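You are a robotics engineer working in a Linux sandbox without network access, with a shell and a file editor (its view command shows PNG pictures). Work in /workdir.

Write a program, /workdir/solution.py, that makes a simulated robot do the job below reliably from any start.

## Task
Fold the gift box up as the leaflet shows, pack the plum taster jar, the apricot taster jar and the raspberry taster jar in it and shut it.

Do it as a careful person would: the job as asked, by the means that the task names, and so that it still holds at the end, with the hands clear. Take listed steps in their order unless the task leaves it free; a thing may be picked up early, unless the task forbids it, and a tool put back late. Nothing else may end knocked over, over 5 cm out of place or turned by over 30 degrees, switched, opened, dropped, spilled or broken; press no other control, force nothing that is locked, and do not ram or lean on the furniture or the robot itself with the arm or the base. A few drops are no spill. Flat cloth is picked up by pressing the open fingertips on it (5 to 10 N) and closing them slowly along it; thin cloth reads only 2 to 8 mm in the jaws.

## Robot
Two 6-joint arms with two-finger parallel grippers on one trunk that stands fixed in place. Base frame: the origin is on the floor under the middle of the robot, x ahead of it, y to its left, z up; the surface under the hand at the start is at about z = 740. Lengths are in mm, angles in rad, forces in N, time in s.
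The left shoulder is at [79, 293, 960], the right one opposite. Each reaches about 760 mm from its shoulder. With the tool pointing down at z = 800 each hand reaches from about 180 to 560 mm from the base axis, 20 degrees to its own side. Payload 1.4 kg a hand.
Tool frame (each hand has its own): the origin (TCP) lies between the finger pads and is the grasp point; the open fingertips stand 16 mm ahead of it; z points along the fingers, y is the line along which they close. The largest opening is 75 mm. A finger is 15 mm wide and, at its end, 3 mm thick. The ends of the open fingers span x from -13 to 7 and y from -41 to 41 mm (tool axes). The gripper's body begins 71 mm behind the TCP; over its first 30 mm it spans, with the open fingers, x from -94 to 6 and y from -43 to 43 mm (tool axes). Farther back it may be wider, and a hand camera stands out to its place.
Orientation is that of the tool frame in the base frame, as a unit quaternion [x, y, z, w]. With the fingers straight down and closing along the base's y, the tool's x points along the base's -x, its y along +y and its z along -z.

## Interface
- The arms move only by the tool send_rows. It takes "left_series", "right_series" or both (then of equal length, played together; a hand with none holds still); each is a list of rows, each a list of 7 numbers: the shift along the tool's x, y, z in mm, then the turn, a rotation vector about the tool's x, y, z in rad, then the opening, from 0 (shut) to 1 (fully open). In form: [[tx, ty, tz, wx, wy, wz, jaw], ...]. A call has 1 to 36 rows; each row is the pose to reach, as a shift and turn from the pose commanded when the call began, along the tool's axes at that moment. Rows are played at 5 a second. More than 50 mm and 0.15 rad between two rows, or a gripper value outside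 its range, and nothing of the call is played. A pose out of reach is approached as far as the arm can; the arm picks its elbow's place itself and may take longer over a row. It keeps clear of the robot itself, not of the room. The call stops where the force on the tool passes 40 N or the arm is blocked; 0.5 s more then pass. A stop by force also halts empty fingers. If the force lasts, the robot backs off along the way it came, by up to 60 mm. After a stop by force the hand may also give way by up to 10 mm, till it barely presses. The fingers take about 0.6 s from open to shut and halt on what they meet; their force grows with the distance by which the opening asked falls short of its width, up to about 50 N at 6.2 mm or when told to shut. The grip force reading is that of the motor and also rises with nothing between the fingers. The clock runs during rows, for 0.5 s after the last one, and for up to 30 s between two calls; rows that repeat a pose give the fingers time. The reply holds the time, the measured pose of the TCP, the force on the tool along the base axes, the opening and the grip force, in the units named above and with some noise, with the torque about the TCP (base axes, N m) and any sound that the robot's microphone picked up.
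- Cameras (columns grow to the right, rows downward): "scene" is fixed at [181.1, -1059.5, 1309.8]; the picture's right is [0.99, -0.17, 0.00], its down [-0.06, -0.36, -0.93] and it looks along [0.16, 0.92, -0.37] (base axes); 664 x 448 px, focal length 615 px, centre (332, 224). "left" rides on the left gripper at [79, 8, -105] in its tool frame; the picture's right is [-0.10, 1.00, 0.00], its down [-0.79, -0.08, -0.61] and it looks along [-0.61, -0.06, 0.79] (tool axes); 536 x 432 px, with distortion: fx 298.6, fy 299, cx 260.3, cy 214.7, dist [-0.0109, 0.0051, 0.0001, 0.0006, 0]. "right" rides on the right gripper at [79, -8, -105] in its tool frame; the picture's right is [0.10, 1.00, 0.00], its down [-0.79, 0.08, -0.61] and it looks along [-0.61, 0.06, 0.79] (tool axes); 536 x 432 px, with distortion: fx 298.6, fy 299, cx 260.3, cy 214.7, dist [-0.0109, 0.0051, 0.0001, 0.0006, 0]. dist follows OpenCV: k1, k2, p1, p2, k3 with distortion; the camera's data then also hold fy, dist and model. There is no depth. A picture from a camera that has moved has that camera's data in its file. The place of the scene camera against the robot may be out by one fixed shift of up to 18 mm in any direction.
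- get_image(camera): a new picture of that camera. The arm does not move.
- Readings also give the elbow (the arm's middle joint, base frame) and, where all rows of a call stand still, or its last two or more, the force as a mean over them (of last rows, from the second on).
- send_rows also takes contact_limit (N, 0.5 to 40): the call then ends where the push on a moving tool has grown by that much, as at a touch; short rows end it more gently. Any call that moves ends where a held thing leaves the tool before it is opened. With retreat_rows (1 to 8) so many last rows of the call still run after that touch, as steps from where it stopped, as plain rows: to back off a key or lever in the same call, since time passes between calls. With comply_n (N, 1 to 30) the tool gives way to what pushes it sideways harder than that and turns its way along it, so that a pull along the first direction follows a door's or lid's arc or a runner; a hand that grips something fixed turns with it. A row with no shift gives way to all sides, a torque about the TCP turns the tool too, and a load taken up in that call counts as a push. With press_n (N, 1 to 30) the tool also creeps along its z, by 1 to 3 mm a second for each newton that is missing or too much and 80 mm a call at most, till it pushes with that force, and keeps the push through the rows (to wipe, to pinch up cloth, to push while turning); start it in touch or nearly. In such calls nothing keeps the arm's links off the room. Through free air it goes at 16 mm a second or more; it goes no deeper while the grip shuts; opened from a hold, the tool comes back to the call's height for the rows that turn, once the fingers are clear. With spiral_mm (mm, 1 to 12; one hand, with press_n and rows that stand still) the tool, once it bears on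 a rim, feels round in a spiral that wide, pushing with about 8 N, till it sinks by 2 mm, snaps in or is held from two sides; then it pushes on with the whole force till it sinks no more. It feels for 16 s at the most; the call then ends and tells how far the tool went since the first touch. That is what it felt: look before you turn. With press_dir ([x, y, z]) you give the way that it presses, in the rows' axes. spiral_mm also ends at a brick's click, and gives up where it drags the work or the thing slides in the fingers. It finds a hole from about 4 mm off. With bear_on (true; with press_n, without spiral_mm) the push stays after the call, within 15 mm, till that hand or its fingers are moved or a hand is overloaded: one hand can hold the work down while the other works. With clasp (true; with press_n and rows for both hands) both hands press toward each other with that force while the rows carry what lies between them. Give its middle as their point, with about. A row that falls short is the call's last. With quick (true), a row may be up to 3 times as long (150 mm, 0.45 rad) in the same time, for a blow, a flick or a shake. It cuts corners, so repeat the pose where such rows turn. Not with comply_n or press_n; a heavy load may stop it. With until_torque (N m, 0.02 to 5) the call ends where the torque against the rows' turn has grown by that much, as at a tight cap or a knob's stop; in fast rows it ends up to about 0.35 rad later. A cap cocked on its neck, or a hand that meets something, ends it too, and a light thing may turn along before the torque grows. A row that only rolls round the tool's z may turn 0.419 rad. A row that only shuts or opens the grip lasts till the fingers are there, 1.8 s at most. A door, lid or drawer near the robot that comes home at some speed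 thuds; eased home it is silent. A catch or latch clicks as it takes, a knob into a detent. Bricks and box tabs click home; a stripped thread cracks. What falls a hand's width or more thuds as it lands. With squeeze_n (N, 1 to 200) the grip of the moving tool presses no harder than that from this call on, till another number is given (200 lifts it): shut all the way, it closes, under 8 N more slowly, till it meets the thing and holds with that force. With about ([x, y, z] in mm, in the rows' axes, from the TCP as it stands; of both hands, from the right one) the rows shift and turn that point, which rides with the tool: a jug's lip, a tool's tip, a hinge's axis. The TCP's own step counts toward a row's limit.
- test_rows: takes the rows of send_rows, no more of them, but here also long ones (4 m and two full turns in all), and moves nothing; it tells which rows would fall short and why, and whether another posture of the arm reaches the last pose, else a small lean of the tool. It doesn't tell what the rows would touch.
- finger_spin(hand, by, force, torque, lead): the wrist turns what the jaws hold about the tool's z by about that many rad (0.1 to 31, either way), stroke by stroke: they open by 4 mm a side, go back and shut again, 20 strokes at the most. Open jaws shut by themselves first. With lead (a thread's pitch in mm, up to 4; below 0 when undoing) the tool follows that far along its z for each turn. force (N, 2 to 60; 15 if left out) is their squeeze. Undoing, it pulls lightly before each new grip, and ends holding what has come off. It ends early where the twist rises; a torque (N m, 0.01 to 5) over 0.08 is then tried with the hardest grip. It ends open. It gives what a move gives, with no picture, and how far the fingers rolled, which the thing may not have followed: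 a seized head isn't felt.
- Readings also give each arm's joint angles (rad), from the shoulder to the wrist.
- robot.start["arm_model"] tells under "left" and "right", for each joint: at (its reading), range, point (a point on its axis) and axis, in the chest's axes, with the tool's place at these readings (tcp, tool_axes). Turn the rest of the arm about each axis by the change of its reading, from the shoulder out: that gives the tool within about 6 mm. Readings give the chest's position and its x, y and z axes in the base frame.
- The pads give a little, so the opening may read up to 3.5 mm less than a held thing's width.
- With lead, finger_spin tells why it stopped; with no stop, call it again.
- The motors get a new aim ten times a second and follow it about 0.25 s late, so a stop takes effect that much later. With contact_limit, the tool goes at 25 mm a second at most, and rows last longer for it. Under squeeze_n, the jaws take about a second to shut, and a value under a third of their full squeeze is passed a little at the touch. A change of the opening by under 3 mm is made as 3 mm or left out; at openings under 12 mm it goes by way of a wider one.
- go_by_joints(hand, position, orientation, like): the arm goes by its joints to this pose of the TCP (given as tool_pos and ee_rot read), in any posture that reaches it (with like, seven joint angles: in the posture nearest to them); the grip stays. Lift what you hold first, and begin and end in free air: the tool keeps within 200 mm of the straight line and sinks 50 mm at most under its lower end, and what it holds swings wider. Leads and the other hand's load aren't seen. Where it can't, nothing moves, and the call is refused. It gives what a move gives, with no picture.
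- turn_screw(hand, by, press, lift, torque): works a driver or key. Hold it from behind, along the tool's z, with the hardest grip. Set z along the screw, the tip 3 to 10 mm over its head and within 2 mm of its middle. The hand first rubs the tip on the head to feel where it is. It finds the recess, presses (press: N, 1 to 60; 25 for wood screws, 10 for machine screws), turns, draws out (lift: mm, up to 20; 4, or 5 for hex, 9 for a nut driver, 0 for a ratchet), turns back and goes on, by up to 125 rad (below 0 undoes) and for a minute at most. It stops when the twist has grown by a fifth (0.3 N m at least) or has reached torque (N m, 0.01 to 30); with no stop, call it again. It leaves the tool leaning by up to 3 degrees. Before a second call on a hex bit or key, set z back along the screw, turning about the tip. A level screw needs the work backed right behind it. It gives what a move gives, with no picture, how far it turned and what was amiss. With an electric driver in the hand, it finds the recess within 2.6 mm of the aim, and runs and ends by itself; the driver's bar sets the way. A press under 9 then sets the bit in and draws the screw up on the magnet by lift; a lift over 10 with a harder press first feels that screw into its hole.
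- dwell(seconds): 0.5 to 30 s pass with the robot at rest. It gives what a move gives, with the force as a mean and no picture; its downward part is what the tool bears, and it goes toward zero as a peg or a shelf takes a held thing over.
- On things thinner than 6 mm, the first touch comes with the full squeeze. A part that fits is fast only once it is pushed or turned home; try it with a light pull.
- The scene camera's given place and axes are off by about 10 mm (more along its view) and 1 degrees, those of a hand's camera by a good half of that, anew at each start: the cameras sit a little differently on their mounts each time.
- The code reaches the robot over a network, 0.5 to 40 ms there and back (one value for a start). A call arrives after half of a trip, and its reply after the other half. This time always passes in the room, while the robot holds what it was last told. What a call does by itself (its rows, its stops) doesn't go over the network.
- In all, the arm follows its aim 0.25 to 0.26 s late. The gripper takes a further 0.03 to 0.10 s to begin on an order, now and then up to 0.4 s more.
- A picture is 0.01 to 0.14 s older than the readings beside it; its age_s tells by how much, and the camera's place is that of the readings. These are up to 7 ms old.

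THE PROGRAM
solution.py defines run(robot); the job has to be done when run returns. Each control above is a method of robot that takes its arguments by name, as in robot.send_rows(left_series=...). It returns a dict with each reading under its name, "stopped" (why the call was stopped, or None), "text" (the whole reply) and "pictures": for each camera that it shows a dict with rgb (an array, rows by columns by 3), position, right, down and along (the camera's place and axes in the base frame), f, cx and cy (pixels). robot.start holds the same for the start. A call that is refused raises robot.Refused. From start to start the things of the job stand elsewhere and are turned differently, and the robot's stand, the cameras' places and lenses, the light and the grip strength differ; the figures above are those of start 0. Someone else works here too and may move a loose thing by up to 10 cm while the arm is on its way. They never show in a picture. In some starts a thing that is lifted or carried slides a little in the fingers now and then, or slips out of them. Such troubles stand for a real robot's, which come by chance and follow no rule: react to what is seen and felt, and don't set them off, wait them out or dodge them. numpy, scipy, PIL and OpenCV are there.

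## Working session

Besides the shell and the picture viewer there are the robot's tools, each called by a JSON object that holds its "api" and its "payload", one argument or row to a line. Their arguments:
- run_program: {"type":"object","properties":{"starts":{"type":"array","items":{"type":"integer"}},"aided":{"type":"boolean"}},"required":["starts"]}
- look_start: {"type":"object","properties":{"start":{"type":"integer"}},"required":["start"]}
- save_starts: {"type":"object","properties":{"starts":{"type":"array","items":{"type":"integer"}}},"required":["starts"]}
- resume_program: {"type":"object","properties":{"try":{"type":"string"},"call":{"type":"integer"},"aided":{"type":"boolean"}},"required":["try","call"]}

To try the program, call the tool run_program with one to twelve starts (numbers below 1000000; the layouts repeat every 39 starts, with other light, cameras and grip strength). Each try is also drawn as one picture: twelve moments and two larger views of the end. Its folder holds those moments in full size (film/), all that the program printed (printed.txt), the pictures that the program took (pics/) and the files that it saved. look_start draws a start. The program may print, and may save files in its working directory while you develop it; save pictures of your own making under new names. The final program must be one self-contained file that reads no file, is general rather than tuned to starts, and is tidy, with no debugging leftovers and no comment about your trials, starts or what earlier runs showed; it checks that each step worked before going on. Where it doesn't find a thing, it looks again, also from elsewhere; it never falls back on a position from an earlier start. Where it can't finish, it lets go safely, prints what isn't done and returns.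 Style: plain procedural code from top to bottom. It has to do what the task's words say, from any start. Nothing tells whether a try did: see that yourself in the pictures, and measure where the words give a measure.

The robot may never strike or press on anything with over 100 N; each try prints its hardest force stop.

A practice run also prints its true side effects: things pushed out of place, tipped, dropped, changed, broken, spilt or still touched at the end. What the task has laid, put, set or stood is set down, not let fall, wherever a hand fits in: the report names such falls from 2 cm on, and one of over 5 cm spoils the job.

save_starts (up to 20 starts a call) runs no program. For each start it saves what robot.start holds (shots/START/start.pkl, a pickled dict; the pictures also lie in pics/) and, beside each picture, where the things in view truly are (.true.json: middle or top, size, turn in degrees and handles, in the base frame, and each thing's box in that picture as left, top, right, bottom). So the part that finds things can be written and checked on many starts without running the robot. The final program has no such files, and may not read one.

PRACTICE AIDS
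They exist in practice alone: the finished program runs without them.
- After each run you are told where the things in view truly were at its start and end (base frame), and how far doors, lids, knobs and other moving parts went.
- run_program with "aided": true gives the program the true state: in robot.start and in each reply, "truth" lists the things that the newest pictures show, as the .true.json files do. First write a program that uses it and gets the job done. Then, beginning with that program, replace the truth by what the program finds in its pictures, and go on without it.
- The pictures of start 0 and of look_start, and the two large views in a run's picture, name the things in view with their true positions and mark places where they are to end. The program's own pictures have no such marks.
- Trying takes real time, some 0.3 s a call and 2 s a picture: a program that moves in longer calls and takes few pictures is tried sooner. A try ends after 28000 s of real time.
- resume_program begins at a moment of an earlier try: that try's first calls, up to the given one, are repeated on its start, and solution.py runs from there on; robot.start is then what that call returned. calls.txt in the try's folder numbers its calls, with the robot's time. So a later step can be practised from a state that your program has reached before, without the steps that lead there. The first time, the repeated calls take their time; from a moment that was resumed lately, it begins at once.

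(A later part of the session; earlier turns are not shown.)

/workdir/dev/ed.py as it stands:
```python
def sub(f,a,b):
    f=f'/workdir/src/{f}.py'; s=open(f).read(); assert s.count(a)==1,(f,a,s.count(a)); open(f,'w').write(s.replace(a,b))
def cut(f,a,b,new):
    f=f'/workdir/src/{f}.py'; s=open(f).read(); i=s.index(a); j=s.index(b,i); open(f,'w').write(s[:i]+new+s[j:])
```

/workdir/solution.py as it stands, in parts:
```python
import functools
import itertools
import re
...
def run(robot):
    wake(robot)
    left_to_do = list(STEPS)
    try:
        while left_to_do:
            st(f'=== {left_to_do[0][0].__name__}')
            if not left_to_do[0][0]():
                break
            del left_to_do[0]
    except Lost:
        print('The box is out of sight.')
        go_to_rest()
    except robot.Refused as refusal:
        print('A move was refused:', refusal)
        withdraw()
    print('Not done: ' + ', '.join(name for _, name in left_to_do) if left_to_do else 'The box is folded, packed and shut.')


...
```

```bash
cd /workdir; cat mkfinal.py; python3 mkfinal.py; wc solution.py; grep -n "st(\|tell\|#" solution.py | grep -v "list(\|rest(\|first\|dist" | head -40; awk 'length>140' solution.py | wc -l; awk 'length>120' solution.py | wc -l
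```

```text
"""builds the final solution.py from src without the dev prints"""
import re,ast,subprocess
s=''.join(open(f'/workdir/src/{f}.py').read() for f in 'a_geom b_move c_see d_prep d_fold e_side f_lid'.split())
out=[]
for l in s.split('\n'):
    if re.match(r'\s*(def tell|st\(|tell\()',l): continue
    l=re.sub(r'; (st|tell)\(.*$','',l); l=l.replace('hits = fit_box','fit_box'); out.append(l)
s='\n'.join(out); s=re.sub(r'\n\n\n+(?=    )','\n\n',s); s=re.sub(r'\n{4,}','\n\n\n',s)
open('/workdir/solution.py','w').write(s); t=ast.parse(s)
names={n.id for n in ast.walk(t) if isinstance(n,ast.Name) and isinstance(n.ctx,ast.Load)}
top=[n.name for n in t.body if isinstance(n,(ast.FunctionDef,ast.ClassDef))]+[x.id for n in t.body if isinstance(n,ast.Assign) for g in n.targets for x in ast.walk(g) if isinstance(x,ast.Name)]
print('unused',[n for n in top if n not in names and n!='run'],'debug',names&{'st','tell'},'lines',s.count('\n'),'longest',max(map(len,out)))
unused [] debug set() lines 1663 longest 152
 1663  9870 71432 solution.py
18:# ---------------------------------------------------------------- geometry
72:# ---------------------------------------------------------------- the arms
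132:# ---------------------------------------------------------------- the blank
190:# ---------------------------------------------------------------- what is believed
191:# One Gaussian belief holds the box's pose (x, y, yaw), its crease angles, the error of the scene camera's
192:# pose and, for each arm, its joint offsets, the error of its mount, of its camera's aim and the joints' play.
255:# ---------------------------------------------------------------- moving
256:# A waypoint puts the tool's point t at P with the axes R and the jaws' gap, and pushes there with the force F.
257:# What it leaves out stays as it is. v is the longest step per row and n the least number of rows.
322:    """Plays {hand: waypoints}; tells whether the move ran to its end."""
356:class Lost(Exception):
413:# ---------------------------------------------------------------- seeing
517:    """The tint of a picture's greenest part, the table, which tells the colour cast of its camera."""
654:    """Tries all angles of a crease; where the pictures do not tell, it stays near the believed one."""
820:    """Does one thing to the box, withdraws if that is halted, and looks at the outcome; tells whether it ran to its end."""
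864:    """Each hand looks at the flat blank in several postures, which tells the errors of its joints."""
874:# ---------------------------------------------------------------- the jars
983:# ---------------------------------------------------------------- placing the flat blank
1066:# ---------------------------------------------------------------- folding
1067:# The work frame is the box's own, turned by quarter turns to lie nearest to the base frame. Its flaps then point
1068:# to the left and right, and each is worked by the hand of its side. `out` counts toward that hand's side.
1407:# ---------------------------------------------------------------- packing
1409:# The jars' places in the box (x, y), which leave the tuck room behind the front wall, and the fingers' pitch there.
1482:# ---------------------------------------------------------------- the lid
1641:# ---------------------------------------------------------------- the job
8
62
```

```bash
cd /workdir; python3 - <<'E'
exec(open('dev/ed.py').read())
sub('a_geom','import functools\n','''"""Folds the gift box as its leaflet shows, packs the three taster jars in it and shuts it.

A model of the blank is fitted to the pictures after every step. That tells where the box is, how far each
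crease is folded and how the arms' readings err; a step that has not worked is done again.
"""
import functools
''')
sub('f_lid',"""    except robot.Refused as refusal:
        print('A move was refused:', refusal)
""","""    except (Halted, robot.Refused) as trouble:
        print('A move could not be made.', trouble)
""")
E
python3 mkfinal.py; mkdir -p bak/src090; cp src/*.py bak/src090; cp solution.py bak/final090.py
```

```text
unused [] debug set() lines 1668 longest 152
```

{"api": "run_program", "payload": {
  "starts": [100,101,102,103,104,105,106,107,108,109,110,111],
  "aided": false
}}

```text
start 100: the program ran to its end; ended at 893 s after 434 calls; force stops 0; side effects: none; picture: runs/090_start100/film.png
truly, at the start (base frame, mm): gift box middle [264.0, 17.0, 741.0], turned -121.0 degrees; plum taster jar middle [379.0, 276.0, 758.0], turned -174.0 degrees; gift box inside top [268.0, 15.0, 743.0], turned -121.0 degrees; apricot taster jar middle [502.0, 172.0, 758.0], turned 149.0 degrees; raspberry taster jar middle [386.0, -404.0, 758.0], turned 178.0 degrees; gift box right lid wing middle [347.0, -159.0, 741.0], turned to 0.0 degrees (shut 90.0, open 0.0); gift box right back ear middle [271.0, -126.0, 741.0], turned to 0.0 degrees (shut 90.0, open 0.0); gift box lid middle [402.0, -67.0, 741.0], turned to -0.0 degrees (shut 90.0, open 0.0); gift box tuck flap middle [467.0, -107.0, 741.0], turned to -0.0 degrees (shut 90.0, open 0.0); gift box back wall middle [334.0, -26.0, 741.0], turned to -0.0 degrees (shut 90.0, open 0.0); gift box right outer wall middle [199.0, -91.0, 741.0], turned to -0.0 degrees (shut 90.0, open 0.0); gift box right wall top middle [183.0, -117.0, 741.0], turned to 0.0 degrees (shut 90.0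, open 0.0); gift box right inner wall middle [167.0, -143.0, 741.0], turned to 0.0 degrees (shut 90.0, open 0.0); gift box left lid wing middle [459.0, 24.0, 741.0], turned to 0.0 degrees (shut 90.0, open 0.0); gift box left back ear middle [394.0, 76.0, 741.0], turned to 0.0 degrees (shut 90.0, open 0.0); gift box front wall middle [195.0, 59.0, 741.0], turned to 0.0 degrees (shut 90.0, open 0.0)
truly, at the end (base frame, mm): gift box middle [412.0, -9.0, 741.0], turned -89.0 degrees; gift box right wall top middle [415.0, -104.0, 796.0], turned to 94.3 degrees (shut 90.0, open 0.0); gift box right outer wall middle [415.0, -108.0, 769.0], turned to 89.5 degrees (shut 90.0, open 0.0); gift box right inner wall middle [414.0, -101.0, 769.0], turned to 84.9 degrees (shut 90.0, open 0.0); gift box right lid wing middle [415.0, -96.0, 774.0], turned to 89.9 degrees (shut 90.0, open 0.0); gift box left wall top middle [410.0, 86.0, 796.0], turned to 94.4 degrees (shut 90.0, open 0.0); gift box left outer wall middle [410.0, 89.0, 769.0], turned to 89.5 degrees (shut 90.0, open 0.0); gift box left inner wall middle [410.0, 82.0, 769.0], turned to 84.9 degrees (shut 90.0, open 0.0); gift box left lid wing middle [411.0, 78.0, 774.0], turned to 89.9 degrees (shut 90.0, open 0.0); gift box front wall middle [358.0, -10.0, 769.0], turned to 89.1 degrees (shut 90.0, open 0.0); gift box tuck flap middle [361.0, -10.0, 768.0], turned to 88.4 degrees (shut 90.0, open 0.0); gift box lid middle [413.0, -9.0, 794.0], turned to 91.2 degrees (shut 90.0, open 0.0); gift box back wall middle [466.0, -8.0, 769.0], turned to 91.3 degrees (shut 90.0, open 0.0)
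truly, parts that move: gift box right lid wing turns from 90 (shut) to 0 (open) degrees: 0 at the start, 0 to 172 on the way, 89.9 at the end; gift box right back ear turns from 90 (shut) to 0 (open) degrees: 0 at the start, -28.8 to 160.3 on the way, 89.5 at the end; gift box lid turns from 90 (shut) to 0 (open) degrees: -0 at the start, -5.5 to 91.2 on the way, 91.2 at the end; gift box tuck flap turns from 90 (shut) to 0 (open) degrees: -0 at the start, -0 to 128.5 on the way, 88.4 at the end; gift box back wall turns from 90 (shut) to 0 (open) degrees: -0 at the start, -0.1 to 149.8 on the way, 91.3 at the end; gift box right outer wall turns from 90 (shut) to 0 (open) degrees: -0 at the start, -0.2 to 90.7 on the way, 89.5 at the end; gift box right wall top turns from 90 (shut) to 0 (open) degrees: 0 at the start, 0 to 95.4 on the way, 94.3 at the end; gift box right inner wall turns from 90 (shut) to 0 (open) degrees: 0 at the start, -0.1 to 107.2 on the way, 84.9 at the end
The box is folded, packed and shut.

start 101: the program ran to its end; ended at 836 s after 404 calls; force stops 0; side effects: none; picture: runs/090_start101/film.png
truly, at the start (base frame, mm): gift box middle [467.0, 42.0, 741.0], turned -126.0 degrees; plum taster jar middle [623.0, 267.0, 758.0], turned -136.0 degrees; gift box inside top [470.0, 40.0, 743.0], turned -126.0 degrees; apricot taster jar middle [437.0, 317.0, 758.0], turned -11.0 degrees; raspberry taster jar middle [493.0, -247.0, 758.0], turned 93.0 degrees; gift box right front ear middle [333.0, -7.0, 741.0], turned to -0.0 degrees (shut 90.0, open 0.0); gift box right inner wall middle [358.0, -110.0, 741.0], turned to 0.0 degrees (shut 90.0, open 0.0); gift box right wall top middle [376.0, -85.0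, 741.0], turned to 0.0 degrees (shut 90.0, open 0.0); gift box right outer wall middle [394.0, -60.0, 741.0], turned to -0.0 degrees (shut 90.0, open 0.0); gift box right back ear middle [463.0, -101.0, 741.0], turned to 0.0 degrees (shut 90.0, open 0.0); gift box front wall middle [401.0, 90.0, 741.0], turned to 0.0 degrees (shut 90.0, open 0.0); gift box back wall middle [533.0, -5.0, 741.0], turned to -0.0 degrees (shut 90.0, open 0.0); gift box right lid wing middle [536.0, -139.0, 741.0], turned to 0.0 degrees (shut 90.0, open 0.0); gift box left front ear middle [471.0, 185.0, 741.0], turned to -0.0 degrees (shut 90.0, open 0.0); gift box lid middle [598.0, -52.0, 741.0], turned to -0.0 degrees (shut 90.0, open 0.0); gift box left outer wall middle [541.0, 145.0, 741.0], turned to -0.0 degrees (shut 90.0, open 0.0)
truly, at the end (base frame, mm): gift box right wall top middle [421.0, -101.0, 796.0], turned to 93.9 degrees (shut 90.0, open 0.0); gift box left wall top middle [416.0, 89.0, 796.0], turned to 94.3 degrees (shut 90.0, open 0.0); gift box right outer wall middle [421.0, -104.0, 769.0], turned to 89.5 degrees (shut 90.0, open 0.0); gift box right inner wall middle [421.0, -97.0, 769.0], turned to 85.4 degrees (shut 90.0, open 0.0); gift box right lid wing middle [421.0, -93.0, 774.0], turned to 90.1 degrees (shut 90.0, open 0.0); gift box left outer wall middle [415.0, 93.0, 769.0], turned to 89.5 degrees (shut 90.0, open 0.0); gift box left inner wall middle [416.0, 86.0, 769.0], turned to 84.9 degrees (shut 90.0, open 0.0); gift box left lid wing middle [416.0, 81.0, 774.0], turned to 89.9 degrees (shut 90.0, open 0.0); gift box front wall middle [364.0, -7.0, 769.0], turned to 89.2 degrees (shut 90.0, open 0.0); gift box tuck flap middle [367.0,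 -7.0, 768.0], turned to 88.3 degrees (shut 90.0, open 0.0); gift box lid middle [419.0, -6.0, 794.0], turned to 91.3 degrees (shut 90.0, open 0.0); gift box back wall middle [472.0, -4.0, 769.0], turned to 91.2 degrees (shut 90.0, open 0.0)
truly, parts that move: gift box right front ear turns from 90 (shut) to 0 (open) degrees: -0 at the start, -33.9 to 170.3 on the way, 89.4 at the end; gift box right inner wall turns from 90 (shut) to 0 (open) degrees: 0 at the start, -0.1 to 111.2 on the way, 85.4 at the end; gift box right wall top turns from 90 (shut) to 0 (open) degrees: 0 at the start, -0.1 to 94.6 on the way, 93.9 at the end; gift box right outer wall turns from 90 (shut) to 0 (open) degrees: -0 at the start, -0.3 to 90.8 on the way, 89.5 at the end; gift box right back ear turns from 90 (shut) to 0 (open) degrees: 0 at the start, -29.2 to 163.2 on the way, 89.5 at the end; gift box front wall turns from 90 (shut) to 0 (open) degrees: 0 at the start, 0 to 150.6 on the way, 89.2 at the end; gift box back wall turns from 90 (shut) to 0 (open) degrees: -0 at the start, -0.1 to 149.9 on the way, 91.2 at the end; gift box right lid wing turns from 90 (shut) to 0 (open) degrees: 0 at the start, -1.5 to 172 on the way, 90.1 at the end
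The box is folded, packed and shut.

start 102: the program ran to its end; ended at 866 s after 420 calls; force stops 0; side effects: none; picture: runs/090_start102/film.png
truly, at the start (base frame, mm): gift box middle [448.0, 78.0, 741.0], turned -129.0 degrees; plum taster jar middle [592.0, 339.0, 758.0], turned 90.0 degrees; gift box inside top [451.0, 75.0, 743.0], turned -129.0 degrees; apricot taster jar middle [401.0, 281.0, 758.0], turned 60.0 degrees; raspberry taster jar middle [365.0, -273.0, 758.0], turned 0.0 degrees; gift box right inner wall middle [331.0, -68.0, 741.0], turned to 0.0 degrees (shut 90.0, open 0.0); gift box right wall top middle [350.0, -45.0, 741.0], turned to 0.0 degrees (shut 90.0, open 0.0); gift box right front ear middle [311.0, 35.0, 741.0], turned to -0.0 degrees (shut 90.0, open 0.0); gift box right outer wall middle [369.0, -21.0, 741.0], turned to -0.0 degrees (shut 90.0, open 0.0); gift box right back ear middle [436.0, -65.0, 741.0], turned to 0.0 degrees (shut 90.0, open 0.0); gift box front wall middle [384.0, 129.0, 741.0], turned to 0.0 degrees (shut 90.0, open 0.0); gift box left front ear middle [459.0, 220.0, 741.0], turned to -0.0 degrees (shut 90.0, open 0.0); gift box right lid wing middle [507.0, -107.0, 741.0], turned to 0.0 degrees (shut 90.0, open 0.0); gift box back wall middle [511.0, 27.0, 741.0], turned to -0.0 degrees (shut 90.0, open 0.0); gift box left outer wall middle [526.0, 176.0, 741.0], turned to -0.0 degrees (shut 90.0, open 0.0); gift box left wall top middle [546.0, 200.0, 741.0], turned to 0.0 degrees (shut 90.0, open 0.0)
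truly, at the end (base frame, mm): gift box right wall top middle [417.0, -106.0, 796.0], turned to 93.6 degrees (shut 90.0, open 0.0); gift box right outer wall middle [417.0, -110.0, 769.0], turned to 89.5 degrees (shut 90.0, open 0.0); gift box left wall top middle [414.0, 84.0, 796.0], turned to 94.0 degrees (shut 90.0, open 0.0); gift box right inner wall middle [417.0, -102.0, 769.0], turned to 85.6 degrees (shut 90.0, open 0.0); gift box right lid wing middle [417.0, -98.0, 774.0], turned to 90.0 degrees (shut 90.0, open 0.0); gift box left outer wall middle [414.0, 87.0, 769.0], turned to 89.5 degrees (shut 90.0, open 0.0); gift box left lid wing middle [415.0, 76.0, 774.0], turned to 89.9 degrees (shut 90.0, open 0.0); gift box front wall middle [361.0, -12.0, 769.0], turned to 89.2 degrees (shut 90.0, open 0.0); gift box tuck flap middle [364.0, -12.0, 768.0], turned to 88.4 degrees (shut 90.0, open 0.0); gift box lid middle [416.0, -11.0, 794.0], turned to 91.1 degrees (shut 90.0, open 0.0); gift box back wall middle [469.0, -10.0, 769.0], turned to 91.3 degrees (shut 90.0, open 0.0)
truly, parts that move: gift box right inner wall turns from 90 (shut) to 0 (open) degrees: 0 at the start, 0 to 110.1 on the way, 85.6 at the end; gift box right wall top turns from 90 (shut) to 0 (open) degrees: 0 at the start, 0 to 95 on the way, 93.6 at the end; gift box right front ear turns from 90 (shut) to 0 (open) degrees: -0 at the start, -48.9 to 171.5 on the way, 89.5 at the end; gift box right outer wall turns from 90 (shut) to 0 (open) degrees: -0 at the start, -0.2 to 91.1 on the way, 89.5 at the end; gift box right back ear turns from 90 (shut) to 0 (open) degrees: 0 at the start, -27.5 to 163 on the way, 89.5 at the end; gift box front wall turns from 90 (shut) to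 0 (open) degrees: 0 at the start, 0 to 154.9 on the way, 89.2 at the end; gift box left front ear turns from 90 (shut) to 0 (open) degrees: -0 at the start, -48.9 to 168.5 on the way, 89.5 at the end; gift box right lid wing turns from 90 (shut) to 0 (open) degrees: 0 at the start, -4.5 to 172 on the way, 90 at the end
The box is folded, packed and shut.

start 103: the program ran to its end; ended at 833 s after 403 calls; force stops 0; side effects: none; picture: runs/090_start103/film.png
truly, at the start (base frame, mm): gift box middle [298.0, 156.0, 741.0], turned 150.0 degrees; plum taster jar middle [318.0, 306.0, 758.0], turned 161.0 degrees; gift box inside top [296.0, 152.0, 743.0], turned 150.0 degrees; apricot taster jar middle [486.0, 361.0, 758.0], turned 150.0 degrees; raspberry taster jar middle [453.0, -220.0, 758.0], turned -23.0 degrees; gift box lid middle [218.0, 15.0, 741.0], turned to -0.0 degrees (shut 90.0, open 0.0); gift box back wall middle [258.0, 85.0, 741.0], turned to -0.0 degrees (shut 90.0, open 0.0); gift box left lid wing middle [311.0, -38.0, 741.0], turned to 0.0 degrees (shut 90.0, open 0.0); gift box left back ear middle [362.0, 28.0, 741.0], turned to 0.0 degrees (shut 90.0, open 0.0); gift box tuck flap middle [181.0, -51.0, 741.0], turned to -0.0 degrees (shut 90.0, open 0.0); gift box right front ear middle [235.0, 284.0, 741.0], turned to -0.0 degrees (shut 90.0, open 0.0); gift box left outer wall middle [408.0, 94.0, 741.0], turned to -0.0 degrees (shut 90.0, open 0.0); gift box front wall middle [338.0, 226.0, 741.0], turned to 0.0 degrees (shut 90.0, open 0.0); gift box right back ear middle [155.0, 145.0, 741.0], turned to 0.0 degrees (shut 90.0, open 0.0); gift box left wall top middle [434.0, 78.0, 741.0], turned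 to 0.0 degrees (shut 90.0, open 0.0); gift box right outer wall middle [188.0, 218.0, 741.0], turned to -0.0 degrees (shut 90.0, open 0.0)
truly, at the end (base frame, mm): gift box middle [423.0, -14.0, 741.0], turned -91.0 degrees; gift box right wall top middle [421.0, -109.0, 796.0], turned to 94.0 degrees (shut 90.0, open 0.0); gift box right outer wall middle [421.0, -113.0, 769.0], turned to 89.5 degrees (shut 90.0, open 0.0); gift box right inner wall middle [421.0, -106.0, 769.0], turned to 85.2 degrees (shut 90.0, open 0.0); gift box right lid wing middle [422.0, -101.0, 774.0], turned to 89.8 degrees (shut 90.0, open 0.0); gift box left wall top middle [424.0, 81.0, 796.0], turned to 93.4 degrees (shut 90.0, open 0.0); gift box left outer wall middle [424.0, 84.0, 769.0], turned to 89.5 degrees (shut 90.0, open 0.0); gift box left inner wall middle [424.0, 77.0, 769.0], turned to 85.8 degrees (shut 90.0, open 0.0); gift box left lid wing middle [424.0, 73.0, 774.0], turned to 88.9 degrees (shut 90.0, open 0.0); gift box front wall middle [368.0, -13.0, 769.0], turned to 89.1 degrees (shut 90.0, open 0.0); gift box tuck flap middle [371.0, -14.0, 768.0], turned to 88.4 degrees (shut 90.0, open 0.0); gift box lid middle [423.0, -14.0, 794.0], turned to 91.2 degrees (shut 90.0, open 0.0); gift box back wall middle [476.0, -15.0, 769.0], turned to 91.3 degrees (shut 90.0, open 0.0)
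truly, parts that move: gift box lid turns from 90 (shut) to 0 (open) degrees: -0 at the start, -7.1 to 91.2 on the way, 91.2 at the end; gift box back wall turns from 90 (shut) to 0 (open) degrees: -0 at the start, -0.1 to 150.1 on the way, 91.3 at the end; gift box left lid wing turns from 90 (shut) to 0 (open) degrees: 0 at the start, 0 to 170.1 on the way, 88.9 at the end; gift box left back ear turns from 90 (shut) to 0 (open) degrees: 0 at the start, -30 to 164 on the way, 89.5 at the end; gift box tuck flap turns from 90 (shut) to 0 (open) degrees: -0 at the start, -0 to 128.5 on the way, 88.4 at the end; gift box right front ear turns from 90 (shut) to 0 (open) degrees: -0 at the start, -39.6 to 167.3 on the way, 89.5 at the end; gift box left outer wall turns from 90 (shut) to 0 (open) degrees: -0 at the start, -0.4 to 90.4 on the way, 89.5 at the end; gift box front wall turns from 90 (shut) to 0 (open) degrees: 0 at the start, 0 to 152.4 on the way, 89.1 at the end
The box is folded, packed and shut.

start 104: the program ran to its end; ended at 860 s after 411 calls; force stops 1, the hardest at 40 N; side effects: none; picture: runs/090_start104/film.png
truly, at the start (base frame, mm): gift box middle [473.0, -19.0, 741.0], turned 174.0 degrees; plum taster jar middle [540.0, 127.0, 758.0], turned -176.0 degrees; gift box inside top [473.0, -23.0, 743.0], turned 174.0 degrees; apricot taster jar middle [583.0, 247.0, 758.0], turned -22.0 degrees; raspberry taster jar middle [465.0, -379.0, 758.0], turned 32.0 degrees; gift box right lid wing middle [351.0, -170.0, 741.0], turned to 0.0 degrees (shut 90.0, open 0.0); gift box right back ear middle [347.0, -87.0, 741.0], turned to 0.0 degrees (shut 90.0, open 0.0); gift box right wall top middle [317.0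, -4.0, 741.0], turned to 0.0 degrees (shut 90.0, open 0.0); gift box right inner wall middle [287.0, -1.0, 741.0], turned to 0.0 degrees (shut 90.0, open 0.0); gift box right outer wall middle [347.0, -7.0, 741.0], turned to -0.0 degrees (shut 90.0, open 0.0); gift box lid middle [457.0, -180.0, 741.0], turned to -0.0 degrees (shut 90.0, open 0.0); gift box back wall middle [465.0, -100.0, 741.0], turned to -0.0 degrees (shut 90.0, open 0.0); gift box tuck flap middle [450.0, -256.0, 741.0], turned to -0.0 degrees (shut 90.0, open 0.0); gift box right front ear middle [363.0, 72.0, 741.0], turned to -0.0 degrees (shut 90.0, open 0.0); gift box front wall middle [481.0, 62.0, 741.0], turned to 0.0 degrees (shut 90.0, open 0.0); gift box left lid wing middle [564.0, -191.0, 741.0], turned to 0.0 degrees (shut 90.0, open 0.0)
truly, at the end (base frame, mm): gift box middle [424.0, 0.0, 741.0], turned -88.0 degrees; gift box right wall top middle [426.0, -96.0, 796.0], turned to 94.1 degrees (shut 90.0, open 0.0); gift box left wall top middle [421.0, 95.0, 796.0], turned to 93.6 degrees (shut 90.0, open 0.0); gift box right outer wall middle [426.0, -99.0, 769.0], turned to 89.5 degrees (shut 90.0, open 0.0); gift box left outer wall middle [421.0, 98.0, 769.0], turned to 89.5 degrees (shut 90.0, open 0.0); gift box right inner wall middle [426.0, -92.0, 769.0], turned to 85.1 degrees (shut 90.0, open 0.0); gift box right lid wing middle [426.0, -87.0, 774.0], turned to 89.8 degrees (shut 90.0, open 0.0); gift box left inner wall middle [421.0, 91.0, 769.0], turned to 85.7 degrees (shut 90.0, open 0.0); gift box left lid wing middle [422.0, 87.0, 774.0], turned to 90.1 degrees (shut 90.0, open 0.0); gift box front wall middle [369.0, -2.0, 769.0], turned to 89.1 degrees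 (shut 90.0, open 0.0); gift box tuck flap middle [372.0, -2.0, 768.0], turned to 88.3 degrees (shut 90.0, open 0.0); gift box lid middle [424.0, 0.0, 794.0], turned to 91.2 degrees (shut 90.0, open 0.0); gift box back wall middle [477.0, 1.0, 769.0], turned to 91.3 degrees (shut 90.0, open 0.0)
truly, parts that move: gift box right lid wing turns from 90 (shut) to 0 (open) degrees: 0 at the start, -1.4 to 172 on the way, 89.8 at the end; gift box right back ear turns from 90 (shut) to 0 (open) degrees: 0 at the start, -29.1 to 163.9 on the way, 89.5 at the end; gift box right wall top turns from 90 (shut) to 0 (open) degrees: 0 at the start, -0.1 to 94.9 on the way, 94.1 at the end; gift box right inner wall turns from 90 (shut) to 0 (open) degrees: 0 at the start, -0.1 to 110.9 on the way, 85.1 at the end; gift box right outer wall turns from 90 (shut) to 0 (open) degrees: -0 at the start, -0.2 to 90.7 on the way, 89.5 at the end; gift box lid turns from 90 (shut) to 0 (open) degrees: -0 at the start, -5.8 to 91.2 on the way, 91.2 at the end; gift box back wall turns from 90 (shut) to 0 (open) degrees: -0 at the start, -0.1 to 150 on the way, 91.3 at the end; gift box tuck flap turns from 90 (shut) to 0 (open) degrees: -0 at the start, -0 to 129 on the way, 88.3 at the end
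The box is folded, packed and shut.

start 105: the program ran to its end; ended at 852 s after 425 calls; force stops 0; side effects: none; picture: runs/090_start105/film.png
truly, at the start (base frame, mm): gift box middle [315.0, 80.0, 741.0], turned -85.0 degrees; plum taster jar middle [324.0, 496.0, 758.0], turned 167.0 degrees; gift box inside top [319.0, 81.0, 743.0], turned -85.0 degrees; apricot taster jar middle [528.0, 341.0, 758.0], turned 146.0 degrees; raspberry taster jar middle [429.0, -124.0, 758.0], turned 122.0 degrees; gift box right front ear middle [245.0, -44.0, 741.0], turned to -0.0 degrees (shut 90.0, open 0.0); gift box right outer wall middle [325.0, -45.0, 741.0], turned to -0.0 degrees (shut 90.0, open 0.0); gift box right wall top middle [328.0, -76.0, 741.0], turned to 0.0 degrees (shut 90.0, open 0.0); gift box front wall middle [234.0, 74.0, 741.0], turned to 0.0 degrees (shut 90.0, open 0.0); gift box right inner wall middle [330.0, -106.0, 741.0], turned to 0.0 degrees (shut 90.0, open 0.0); gift box right back ear middle [404.0, -31.0, 741.0], turned to 0.0 degrees (shut 90.0, open 0.0); gift box back wall middle [396.0, 87.0, 741.0], turned to -0.0 degrees (shut 90.0, open 0.0); gift box left front ear middle [225.0, 192.0, 741.0], turned to -0.0 degrees (shut 90.0, open 0.0); gift box left inner wall middle [299.0, 267.0, 741.0], turned to 0.0 degrees (shut 90.0, open 0.0); gift box right lid wing middle [485.0, -13.0, 741.0], turned to 0.0 degrees (shut 90.0, open 0.0); gift box left outer wall middle [304.0, 206.0, 741.0], turned to -0.0 degrees (shut 90.0, open 0.0)
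truly, at the end (base frame, mm): gift box right wall top middle [419.0, -110.0, 796.0], turned to 94.0 degrees (shut 90.0, open 0.0); gift box right outer wall middle [419.0, -113.0, 769.0], turned to 89.5 degrees (shut 90.0, open 0.0); gift box right inner wall middle [419.0, -106.0, 769.0], turned to 85.3 degrees (shut 90.0, open 0.0); gift box right lid wing middle [419.0, -102.0, 774.0], turned to 90.1 degrees (shut 90.0, open 0.0); gift box left wall top middle [414.0, 80.0, 796.0], turned to 94.4 degrees (shut 90.0, open 0.0); gift box left outer wall middle [414.0, 84.0, 769.0], turned to 89.5 degrees (shut 90.0, open 0.0); gift box left inner wall middle [414.0, 76.0, 769.0], turned to 84.8 degrees (shut 90.0, open 0.0); gift box left lid wing middle [415.0, 72.0, 774.0], turned to 90.0 degrees (shut 90.0, open 0.0); gift box front wall middle [362.0, -16.0, 769.0], turned to 89.1 degrees (shut 90.0, open 0.0); gift box tuck flap middle [365.0, -16.0, 768.0], turned to 88.4 degrees (shut 90.0, open 0.0); gift box lid middle [417.0, -15.0, 794.0], turned to 91.2 degrees (shut 90.0, open 0.0); gift box back wall middle [470.0, -14.0, 769.0], turned to 91.4 degrees (shut 90.0, open 0.0)
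truly, parts that move: gift box right front ear turns from 90 (shut) to 0 (open) degrees: -0 at the start, -37.6 to 167.2 on the way, 89.4 at the end; gift box right outer wall turns from 90 (shut) to 0 (open) degrees: -0 at the start, -0.2 to 90.5 on the way, 89.5 at the end; gift box right wall top turns from 90 (shut) to 0 (open) degrees: 0 at the start, 0 to 95 on the way, 94 at the end; gift box front wall turns from 90 (shut) to 0 (open) degrees: 0 at the start, 0 to 151.6 on the way, 89.1 at the end; gift box right inner wall turns from 90 (shut) to 0 (open) degrees: 0 at the start, -0.1 to 110.8 on the way, 85.3 at the end; gift box right back ear turns from 90 (shut) to 0 (open) degrees: 0 at the start, -29 to 164.3 on the way, 89.5 at the end; gift box back wall turns from 90 (shut) to 0 (open) degrees: -0 at the start, -0 to 149.8 on the way, 91.4 at the end; gift box left front ear turns from 90 (shut) to 0 (open) degrees: -0 at the start, -37.6 to 169.6 on the way, 89.5 at the end
The box is folded, packed and shut.

start 106: the program ran to its end; ended at 878 s after 433 calls; force stops 1, the hardest at 40 N; side effects: none; picture: runs/090_start106/film.png
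truly, at the start (base frame, mm): gift box middle [514.0, 71.0, 741.0], turned 91.0 degrees; plum taster jar middle [327.0, 460.0, 758.0], turned 166.0 degrees; gift box inside top [510.0, 70.0, 743.0], turned 91.0 degrees; apricot taster jar middle [355.0, 375.0, 758.0], turned 96.0 degrees; raspberry taster jar middle [458.0, -277.0, 758.0], turned 32.0 degrees; gift box right lid wing middle [349.0, 174.0, 741.0], turned to 0.0 degrees (shut 90.0, open 0.0); gift box left lid wing middle [354.0, -40.0, 741.0], turned to 0.0 degrees (shut 90.0, open 0.0); gift box right back ear middle [431.0, 187.0, 741.0], turned to 0.0 degrees (shut 90.0, open 0.0); gift box tuck flap middle [276.0, 65.0, 741.0], turned to -0.0 degrees (shut 90.0, open 0.0); gift box lid middle [352.0, 67.0, 741.0], turned to -0.0 degrees (shut 90.0, open 0.0); gift box left back ear middle [436.0, -50.0, 741.0], turned to 0.0 degrees (shut 90.0, open 0.0); gift box right inner wall middle [510.0, 258.0, 741.0], turned to 0.0 degrees (shut 90.0, open 0.0); gift box right wall top middle [510.0, 227.0, 741.0], turned to 0.0 degrees (shut 90.0, open 0.0); gift box back wall middle [432.0, 69.0, 741.0], turned to -0.0 degrees (shut 90.0, open 0.0); gift box right outer wall middle [511.0, 197.0, 741.0], turned to -0.0 degrees (shut 90.0, open 0.0); gift box left outer wall middle [516.0, -55.0, 741.0], turned to -0.0 degrees (shut 90.0, open 0.0)
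truly, at the end (base frame, mm): gift box left wall top middle [428.0, 95.0, 796.0], turned to 93.5 degrees (shut 90.0, open 0.0); gift box right wall top middle [433.0, -95.0, 796.0], turned to 93.3 degrees (shut 90.0, open 0.0); gift box left outer wall middle [428.0, 98.0, 769.0], turned to 89.5 degrees (shut 90.0, open 0.0); gift box left inner wall middle [428.0, 91.0, 769.0], turned to 85.7 degrees (shut 90.0, open 0.0); gift box left lid wing middle [428.0, 87.0, 774.0], turned to 90.1 degrees (shut 90.0, open 0.0); gift box right outer wall middle [433.0, -99.0, 769.0], turned to 89.5 degrees (shut 90.0, open 0.0); gift box right inner wall middle [433.0, -91.0, 769.0], turned to 85.9 degrees (shut 90.0, open 0.0); gift box right lid wing middle [433.0, -87.0, 774.0], turned to 90.0 degrees (shut 90.0, open 0.0); gift box front wall middle [376.0, -2.0, 769.0], turned to 89.1 degrees (shut 90.0, open 0.0); gift box tuck flap middle [379.0, -2.0, 768.0], turned to 88.4 degrees (shut 90.0, open 0.0); gift box lid middle [431.0, 0.0, 794.0], turned to 91.2 degrees (shut 90.0, open 0.0); gift box back wall middle [484.0, 1.0, 769.0], turned to 91.4 degrees (shut 90.0, open 0.0)
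truly, parts that move: gift box right lid wing turns from 90 (shut) to 0 (open) degrees: 0 at the start, -6.4 to 171.8 on the way, 90 at the end; gift box left lid wing turns from 90 (shut) to 0 (open) degrees: 0 at the start, 0 to 172 on the way, 90.1 at the end; gift box right back ear turns from 90 (shut) to 0 (open) degrees: 0 at the start, -24.5 to 164.4 on the way, 89.5 at the end; gift box tuck flap turns from 90 (shut) to 0 (open) degrees: -0 at the start, -0 to 132.1 on the way, 88.4 at the end; gift box lid turns from 90 (shut) to 0 (open) degrees: -0 at the start, -5.8 to 91.2 on the way, 91.2 at the end; gift box left back ear turns from 90 (shut) to 0 (open) degrees: 0 at the start, -24.5 to 162.3 on the way, 89.5 at the end; gift box right inner wall turns from 90 (shut) to 0 (open) degrees: 0 at the start, -0.1 to 108.4 on the way, 85.9 at the end; gift box right wall top turns from 90 (shut) to 0 (open) degrees: 0 at the start, 0 to 95 on the way, 93.3 at the end
The box is folded, packed and shut.

start 107: the program ran to its end; ended at 820 s after 400 calls; force stops 0; side effects: none; picture: runs/090_start107/film.png
truly, at the start (base frame, mm): gift box middle [366.0, -143.0, 741.0], turned -14.0 degrees; plum taster jar middle [290.0, 290.0, 758.0], turned 126.0 degrees; gift box inside top [367.0, -140.0, 743.0], turned -14.0 degrees; apricot taster jar middle [431.0, 185.0, 758.0], turned -68.0 degrees; raspberry taster jar middle [385.0, -362.0, 758.0], turned -81.0 degrees; gift box left lid wing middle [302.0, 40.0, 741.0], turned to 0.0 degrees (shut 90.0, open 0.0); gift box left back ear middle [271.0, -37.0, 741.0], turned to 0.0 degrees (shut 90.0, open 0.0); gift box lid middle [406.0, 13.0, 741.0], turned to -0.0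 degrees (shut 90.0, open 0.0); gift box left wall top middle [214.0, -105.0, 741.0], turned to 0.0 degrees (shut 90.0, open 0.0); gift box left outer wall middle [244.0, -112.0, 741.0], turned to -0.0 degrees (shut 90.0, open 0.0); gift box back wall middle [386.0, -64.0, 741.0], turned to -0.0 degrees (shut 90.0, open 0.0); gift box left inner wall middle [185.0, -97.0, 741.0], turned to 0.0 degrees (shut 90.0, open 0.0); gift box tuck flap middle [425.0, 87.0, 741.0], turned to -0.0 degrees (shut 90.0, open 0.0); gift box left front ear middle [231.0, -192.0, 741.0], turned to -0.0 degrees (shut 90.0, open 0.0); gift box front wall middle [346.0, -222.0, 741.0], turned to 0.0 degrees (shut 90.0, open 0.0); gift box right lid wing middle [510.0, -13.0, 741.0], turned to 0.0 degrees (shut 90.0, open 0.0)
truly, at the end (base frame, mm): gift box right wall top middle [408.0, -108.0, 796.0], turned to 93.2 degrees (shut 90.0, open 0.0); gift box right outer wall middle [408.0, -111.0, 769.0], turned to 89.5 degrees (shut 90.0, open 0.0); gift box right inner wall middle [408.0, -104.0, 769.0], turned to 86.0 degrees (shut 90.0, open 0.0); gift box right lid wing middle [408.0, -99.0, 774.0], turned to 89.7 degrees (shut 90.0, open 0.0); gift box left wall top middle [409.0, 83.0, 796.0], turned to 94.4 degrees (shut 90.0, open 0.0); gift box left outer wall middle [409.0, 86.0, 769.0], turned to 89.5 degrees (shut 90.0, open 0.0); gift box left inner wall middle [409.0, 79.0, 769.0], turned to 84.9 degrees (shut 90.0, open 0.0); gift box left lid wing middle [410.0, 75.0, 774.0], turned to 89.9 degrees (shut 90.0, open 0.0); gift box front wall middle [354.0, -12.0, 769.0], turned to 89.2 degrees (shut 90.0, open 0.0); gift box tuck flap middle [357.0, -12.0, 768.0],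 turned to 88.5 degrees (shut 90.0, open 0.0); gift box lid middle [409.0, -12.0, 794.0], turned to 91.1 degrees (shut 90.0, open 0.0); gift box back wall middle [462.0, -13.0, 769.0], turned to 91.3 degrees (shut 90.0, open 0.0)
truly, parts that move: gift box left lid wing turns from 90 (shut) to 0 (open) degrees: 0 at the start, 0 to 172 on the way, 89.9 at the end; gift box left back ear turns from 90 (shut) to 0 (open) degrees: 0 at the start, -30.6 to 165.5 on the way, 89.5 at the end; gift box lid turns from 90 (shut) to 0 (open) degrees: -0 at the start, -5.7 to 91.2 on the way, 91.1 at the end; gift box left wall top turns from 90 (shut) to 0 (open) degrees: 0 at the start, -0.1 to 99.1 on the way, 94.4 at the end; gift box left outer wall turns from 90 (shut) to 0 (open) degrees: -0 at the start, -0.2 to 90.4 on the way, 89.5 at the end; gift box back wall turns from 90 (shut) to 0 (open) degrees: -0 at the start, -0 to 150.3 on the way, 91.3 at the end; gift box left inner wall turns from 90 (shut) to 0 (open) degrees: 0 at the start, 0 to 107.1 on the way, 84.9 at the end; gift box tuck flap turns from 90 (shut) to 0 (open) degrees: -0 at the start, -0.1 to 133.4 on the way, 88.5 at the end
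The box is folded, packed and shut.

start 108: the program ran to its end; ended at 1085 s after 540 calls; force stops 1, the hardest at 40 N; side effects: none; picture: runs/090_start108/film.png
truly, at the start (base frame, mm): gift box middle [419.0, -2.0, 741.0], turned -24.0 degrees; plum taster jar middle [354.0, 234.0, 758.0], turned -123.0 degrees; gift box inside top [421.0, 2.0, 743.0], turned -24.0 degrees; apricot taster jar middle [522.0, 267.0, 758.0], turned 30.0 degrees; raspberry taster jar middle [396.0, -315.0, 758.0], turned -154.0 degrees; gift box front wall middle [386.0, -76.0, 741.0], turned to 0.0 degrees (shut 90.0, open 0.0); gift box left front ear middle [278.0, -27.0, 741.0], turned to -0.0 degrees (shut 90.0, open 0.0); gift box left outer wall middle [304.0, 49.0, 741.0], turned to -0.0 degrees (shut 90.0, open 0.0); gift box left lid wing middle [388.0, 190.0, 741.0], turned to 0.0 degrees (shut 90.0, open 0.0); gift box left wall top middle [276.0, 62.0, 741.0], turned to 0.0 degrees (shut 90.0, open 0.0); gift box left back ear middle [344.0, 120.0, 741.0], turned to 0.0 degrees (shut 90.0, open 0.0); gift box right front ear middle [495.0, -124.0, 741.0], turned to -0.0 degrees (shut 90.0, open 0.0); gift box left inner wall middle [249.0, 74.0, 741.0], turned to 0.0 degrees (shut 90.0, open 0.0); gift box back wall middle [453.0, 72.0, 741.0], turned to -0.0 degrees (shut 90.0, open 0.0); gift box lid middle [485.0, 145.0, 741.0], turned to -0.0 degrees (shut 90.0, open 0.0); gift box right outer wall middle [534.0, -54.0, 741.0], turned to -0.0 degrees (shut 90.0, open 0.0)
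truly, at the end (base frame, mm): gift box middle [414.0, -16.0, 741.0], turned -88.0 degrees; gift box right wall top middle [417.0, -111.0, 796.0], turned to 93.2 degrees (shut 90.0, open 0.0); gift box right outer wall middle [418.0, -114.0, 769.0], turned to 89.5 degrees (shut 90.0, open 0.0); gift box right inner wall middle [417.0, -107.0, 769.0], turned to 86.0 degrees (shut 90.0, open 0.0); gift box right lid wing middle [417.0, -103.0, 774.0], turned to 89.6 degrees (shut 90.0, open 0.0); gift box left wall top middle [410.0, 79.0, 796.0], turned to 94.3 degrees (shut 90.0, open 0.0); gift box left outer wall middle [410.0, 82.0, 769.0], turned to 89.5 degrees (shut 90.0, open 0.0); gift box left inner wall middle [410.0, 75.0, 769.0], turned to 84.9 degrees (shut 90.0, open 0.0); gift box left lid wing middle [411.0, 71.0, 774.0], turned to 89.7 degrees (shut 90.0, open 0.0); gift box front wall middle [359.0, -18.0, 769.0], turned to 89.1 degrees (shut 90.0, open 0.0); gift box tuck flap middle [362.0, -18.0, 768.0], turned to 88.4 degrees (shut 90.0, open 0.0); gift box lid middle [414.0, -16.0, 794.0], turned to 91.2 degrees (shut 90.0, open 0.0); gift box back wall middle [467.0, -14.0, 769.0], turned to 91.4 degrees (shut 90.0, open 0.0)
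truly, parts that move: gift box front wall turns from 90 (shut) to 0 (open) degrees: 0 at the start, 0 to 152.6 on the way, 89.1 at the end; gift box left front ear turns from 90 (shut) to 0 (open) degrees: -0 at the start, -41.4 to 169.5 on the way, 89.5 at the end; gift box left outer wall turns from 90 (shut) to 0 (open) degrees: -0 at the start, -0.2 to 90.6 on the way, 89.5 at the end; gift box left lid wing turns from 90 (shut) to 0 (open) degrees: 0 at the start, 0 to 172 on the way, 89.7 at the end; gift box left wall top turns from 90 (shut) to 0 (open) degrees: 0 at the start, 0 to 99.4 on the way, 94.3 at the end; gift box left back ear turns from 90 (shut) to 0 (open) degrees: 0 at the start, -28.6 to 162 on the way, 89.5 at the end; gift box right front ear turns from 90 (shut) to 0 (open) degrees: -0 at the start, -41.4 to 171.9 on the way, 89.4 at the end; gift box left inner wall turns from 90 (shut) to 0 (open) degrees: 0 at the start, 0 to 107.5 on the way, 84.9 at the end
The box is folded, packed and shut.

start 109: the program ran to its end; ended at 895 s after 444 calls; force stops 0; side effects: none; picture: runs/090_start109/film.png
truly, at the start (base frame, mm): gift box middle [385.0, 101.0, 741.0], turned -124.0 degrees; plum taster jar middle [373.0, 407.0, 758.0], turned -47.0 degrees; gift box inside top [389.0, 98.0, 743.0], turned -124.0 degrees; apricot taster jar middle [270.0, 380.0, 758.0], turned 128.0 degrees; raspberry taster jar middle [385.0, -181.0, 758.0], turned -178.0 degrees; gift box right wall top middle [299.0, -30.0, 741.0], turned to 0.0 degrees (shut 90.0, open 0.0); gift box right outer wall middle [316.0, -4.0, 741.0], turned to -0.0 degrees (shut 90.0, open 0.0); gift box right inner wall middle [282.0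, -55.0, 741.0], turned to 0.0 degrees (shut 90.0, open 0.0); gift box right front ear middle [253.0, 46.0, 741.0], turned to -0.0 degrees (shut 90.0, open 0.0); gift box right back ear middle [387.0, -42.0, 741.0], turned to 0.0 degrees (shut 90.0, open 0.0); gift box left front ear middle [384.0, 244.0, 741.0], turned to -0.0 degrees (shut 90.0, open 0.0); gift box front wall middle [318.0, 146.0, 741.0], turned to 0.0 degrees (shut 90.0, open 0.0); gift box back wall middle [453.0, 55.0, 741.0], turned to -0.0 degrees (shut 90.0, open 0.0); gift box left inner wall middle [489.0, 256.0, 741.0], turned to 0.0 degrees (shut 90.0, open 0.0); gift box left wall top middle [472.0, 231.0, 741.0], turned to 0.0 degrees (shut 90.0, open 0.0); gift box right lid wing middle [461.0, -78.0, 741.0], turned to 0.0 degrees (shut 90.0, open 0.0)
truly, at the end (base frame, mm): gift box right wall top middle [420.0, -110.0, 796.0], turned to 93.7 degrees (shut 90.0, open 0.0); gift box right outer wall middle [420.0, -113.0, 769.0], turned to 89.5 degrees (shut 90.0, open 0.0); gift box right inner wall middle [420.0, -106.0, 769.0], turned to 85.5 degrees (shut 90.0, open 0.0); gift box right lid wing middle [420.0, -102.0, 774.0], turned to 89.9 degrees (shut 90.0, open 0.0); gift box left wall top middle [415.0, 80.0, 796.0], turned to 94.2 degrees (shut 90.0, open 0.0); gift box left outer wall middle [415.0, 84.0, 769.0], turned to 89.5 degrees (shut 90.0, open 0.0); gift box left lid wing middle [416.0, 72.0, 774.0], turned to 90.0 degrees (shut 90.0, open 0.0); gift box front wall middle [363.0, -16.0, 769.0], turned to 89.1 degrees (shut 90.0, open 0.0); gift box tuck flap middle [366.0, -16.0, 768.0], turned to 88.3 degrees (shut 90.0, open 0.0); gift box lid middle [418.0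, -15.0, 794.0], turned to 91.2 degrees (shut 90.0, open 0.0); gift box back wall middle [471.0, -13.0, 769.0], turned to 91.3 degrees (shut 90.0, open 0.0)
truly, parts that move: gift box right wall top turns from 90 (shut) to 0 (open) degrees: 0 at the start, -0.1 to 94.9 on the way, 93.7 at the end; gift box right outer wall turns from 90 (shut) to 0 (open) degrees: -0 at the start, -0.1 to 90.5 on the way, 89.5 at the end; gift box right inner wall turns from 90 (shut) to 0 (open) degrees: 0 at the start, 0 to 111.1 on the way, 85.5 at the end; gift box right front ear turns from 90 (shut) to 0 (open) degrees: -0 at the start, -38.3 to 172 on the way, 89.5 at the end; gift box right back ear turns from 90 (shut) to 0 (open) degrees: 0 at the start, -26.3 to 163.8 on the way, 89.5 at the end; gift box left front ear turns from 90 (shut) to 0 (open) degrees: -0 at the start, -38.3 to 169.5 on the way, 89.5 at the end; gift box front wall turns from 90 (shut) to 0 (open) degrees: 0 at the start, 0 to 151.9 on the way, 89.1 at the end; gift box back wall turns from 90 (shut) to 0 (open) degrees: -0 at the start, -0.1 to 148.7 on the way, 91.3 at the end
The box is folded, packed and shut.

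start 110: the program ran to its end; ended at 887 s after 436 calls; force stops 0; side effects: none; picture: runs/090_start110/film.png
truly, at the start (base frame, mm): gift box middle [355.0, 2.0, 741.0], turned -65.0 degrees; plum taster jar middle [387.0, 252.0, 758.0], turned -53.0 degrees; gift box inside top [358.0, 3.0, 743.0], turned -65.0 degrees; apricot taster jar middle [263.0, 243.0, 758.0], turned -23.0 degrees; raspberry taster jar middle [456.0, -250.0, 758.0], turned -106.0 degrees; gift box right front ear middle [333.0, -140.0, 741.0], turned to -0.0 degrees (shut 90.0, open 0.0); gift box left back ear middle [377.0, 143.0, 741.0], turned to 0.0 degrees (shut 90.0, open 0.0); gift box left inner wall middle [275.0, 171.0, 741.0], turned to 0.0 degrees (shut 90.0, open 0.0); gift box front wall middle [281.0, -33.0, 741.0], turned to 0.0 degrees (shut 90.0, open 0.0); gift box left wall top middle [288.0, 144.0, 741.0], turned to 0.0 degrees (shut 90.0, open 0.0); gift box right outer wall middle [408.0, -112.0, 741.0], turned to -0.0 degrees (shut 90.0, open 0.0); gift box left outer wall middle [301.0, 116.0, 741.0], turned to -0.0 degrees (shut 90.0, open 0.0); gift box right wall top middle [421.0, -140.0, 741.0], turned to 0.0 degrees (shut 90.0, open 0.0); gift box left lid wing middle [456.0, 167.0, 741.0], turned to 0.0 degrees (shut 90.0, open 0.0); gift box right inner wall middle [434.0, -168.0, 741.0], turned to 0.0 degrees (shut 90.0, open 0.0); gift box right back ear middle [478.0, -72.0, 741.0], turned to 0.0 degrees (shut 90.0, open 0.0)
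truly, at the end (base frame, mm): gift box right wall top middle [411.0, -113.0, 796.0], turned to 93.2 degrees (shut 90.0, open 0.0); gift box right outer wall middle [411.0, -117.0, 769.0], turned to 89.5 degrees (shut 90.0, open 0.0); gift box right inner wall middle [411.0, -110.0, 769.0], turned to 86.1 degrees (shut 90.0, open 0.0); gift box right lid wing middle [411.0, -105.0, 774.0], turned to 89.7 degrees (shut 90.0, open 0.0); gift box left wall top middle [411.0, 77.0, 796.0], turned to 93.6 degrees (shut 90.0, open 0.0); gift box left outer wall middle [411.0, 80.0, 769.0], turned to 89.5 degrees (shut 90.0, open 0.0); gift box left inner wall middle [411.0, 73.0, 769.0], turned to 85.6 degrees (shut 90.0, open 0.0); gift box left lid wing middle [411.0, 69.0, 774.0], turned to 89.9 degrees (shut 90.0, open 0.0); gift box front wall middle [356.0, -18.0, 769.0], turned to 89.1 degrees (shut 90.0, open 0.0); gift box tuck flap middle [359.0, -18.0, 768.0], turned to 88.3 degrees (shut 90.0, open 0.0); gift box lid middle [411.0, -18.0, 794.0], turned to 91.2 degrees (shut 90.0, open 0.0); gift box back wall middle [464.0, -18.0, 769.0], turned to 91.3 degrees (shut 90.0, open 0.0)
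truly, parts that move: gift box right front ear turns from 90 (shut) to 0 (open) degrees: -0 at the start, -31.8 to 170.1 on the way, 89.4 at the end; gift box left back ear turns from 90 (shut) to 0 (open) degrees: 0 at the start, -29.8 to 163.5 on the way, 89.5 at the end; gift box left inner wall turns from 90 (shut) to 0 (open) degrees: 0 at the start, 0 to 107.4 on the way, 85.6 at the end; gift box front wall turns from 90 (shut) to 0 (open) degrees: 0 at the start, 0 to 150 on the way, 89.1 at the end; gift box left wall top turns from 90 (shut) to 0 (open) degrees: 0 at the start, 0 to 99.1 on the way, 93.6 at the end; gift box right outer wall turns from 90 (shut) to 0 (open) degrees: -0 at the start, -0.2 to 91 on the way, 89.5 at the end; gift box left outer wall turns from 90 (shut) to 0 (open) degrees: -0 at the start, -0.1 to 90.4 on the way, 89.5 at the end; gift box right wall top turns from 90 (shut) to 0 (open) degrees: 0 at the start, 0 to 95 on the way, 93.2 at the end
The box is folded, packed and shut.

start 111: the program ran to its end; ended at 879 s after 442 calls; force stops 0; side effects: none; picture: runs/090_start111/film.png
truly, at the start (base frame, mm): gift box middle [394.0, -64.0, 741.0], turned -99.0 degrees; plum taster jar middle [253.0, 248.0, 758.0], turned -82.0 degrees; gift box inside top [398.0, -65.0, 743.0], turned -99.0 degrees; apricot taster jar middle [494.0, 197.0, 758.0], turned 114.0 degrees; raspberry taster jar middle [358.0, -406.0, 758.0], turned 41.0 degrees; gift box left front ear middle [333.0, 65.0, 741.0], turned to -0.0 degrees (shut 90.0, open 0.0); gift box left wall top middle [418.0, 91.0, 741.0], turned to 0.0 degrees (shut 90.0, open 0.0); gift box left inner wall middle [422.0, 121.0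, 741.0], turned to 0.0 degrees (shut 90.0, open 0.0); gift box left outer wall middle [413.0, 60.0, 741.0], turned to -0.0 degrees (shut 90.0, open 0.0); gift box front wall middle [314.0, -52.0, 741.0], turned to 0.0 degrees (shut 90.0, open 0.0); gift box right front ear middle [297.0, -169.0, 741.0], turned to -0.0 degrees (shut 90.0, open 0.0); gift box left back ear middle [491.0, 41.0, 741.0], turned to 0.0 degrees (shut 90.0, open 0.0); gift box right outer wall middle [375.0, -189.0, 741.0], turned to -0.0 degrees (shut 90.0, open 0.0); gift box right wall top middle [370.0, -220.0, 741.0], turned to 0.0 degrees (shut 90.0, open 0.0); gift box right inner wall middle [366.0, -249.0, 741.0], turned to 0.0 degrees (shut 90.0, open 0.0); gift box back wall middle [475.0, -77.0, 741.0], turned to -0.0 degrees (shut 90.0, open 0.0)
truly, at the end (base frame, mm): gift box right wall top middle [414.0, -106.0, 796.0], turned to 93.3 degrees (shut 90.0, open 0.0); gift box right outer wall middle [414.0, -110.0, 769.0], turned to 89.5 degrees (shut 90.0, open 0.0); gift box right inner wall middle [414.0, -103.0, 769.0], turned to 85.9 degrees (shut 90.0, open 0.0); gift box right lid wing middle [414.0, -98.0, 774.0], turned to 89.7 degrees (shut 90.0, open 0.0); gift box left wall top middle [418.0, 84.0, 796.0], turned to 94.4 degrees (shut 90.0, open 0.0); gift box left outer wall middle [418.0, 87.0, 769.0], turned to 89.5 degrees (shut 90.0, open 0.0); gift box left inner wall middle [418.0, 80.0, 769.0], turned to 84.9 degrees (shut 90.0, open 0.0); gift box left lid wing middle [418.0, 76.0, 774.0], turned to 90.1 degrees (shut 90.0, open 0.0); gift box front wall middle [361.0, -10.0, 769.0], turned to 89.1 degrees (shut 90.0, open 0.0); gift box tuck flap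 middle [364.0, -10.0, 768.0], turned to 88.3 degrees (shut 90.0, open 0.0); gift box lid middle [416.0, -11.0, 794.0], turned to 91.2 degrees (shut 90.0, open 0.0); gift box back wall middle [469.0, -12.0, 769.0], turned to 91.3 degrees (shut 90.0, open 0.0)
truly, parts that move: gift box left front ear turns from 90 (shut) to 0 (open) degrees: -0 at the start, -68.6 to 167.4 on the way, 89.5 at the end; gift box left wall top turns from 90 (shut) to 0 (open) degrees: 0 at the start, 0 to 99.1 on the way, 94.4 at the end; gift box left inner wall turns from 90 (shut) to 0 (open) degrees: 0 at the start, -0.6 to 105.1 on the way, 84.9 at the end; gift box left outer wall turns from 90 (shut) to 0 (open) degrees: -0 at the start, -0.1 to 90.4 on the way, 89.5 at the end; gift box front wall turns from 90 (shut) to 0 (open) degrees: 0 at the start, 0 to 160.6 on the way, 89.1 at the end; gift box right front ear turns from 90 (shut) to 0 (open) degrees: -0 at the start, -68.6 to 169.1 on the way, 89.5 at the end; gift box left back ear turns from 90 (shut) to 0 (open) degrees: 0 at the start, -29.5 to 166 on the way, 89.5 at the end; gift box right outer wall turns from 90 (shut) to 0 (open) degrees: -0 at the start, -0.2 to 90.9 on the way, 89.5 at the end
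The box is folded, packed and shut.
```

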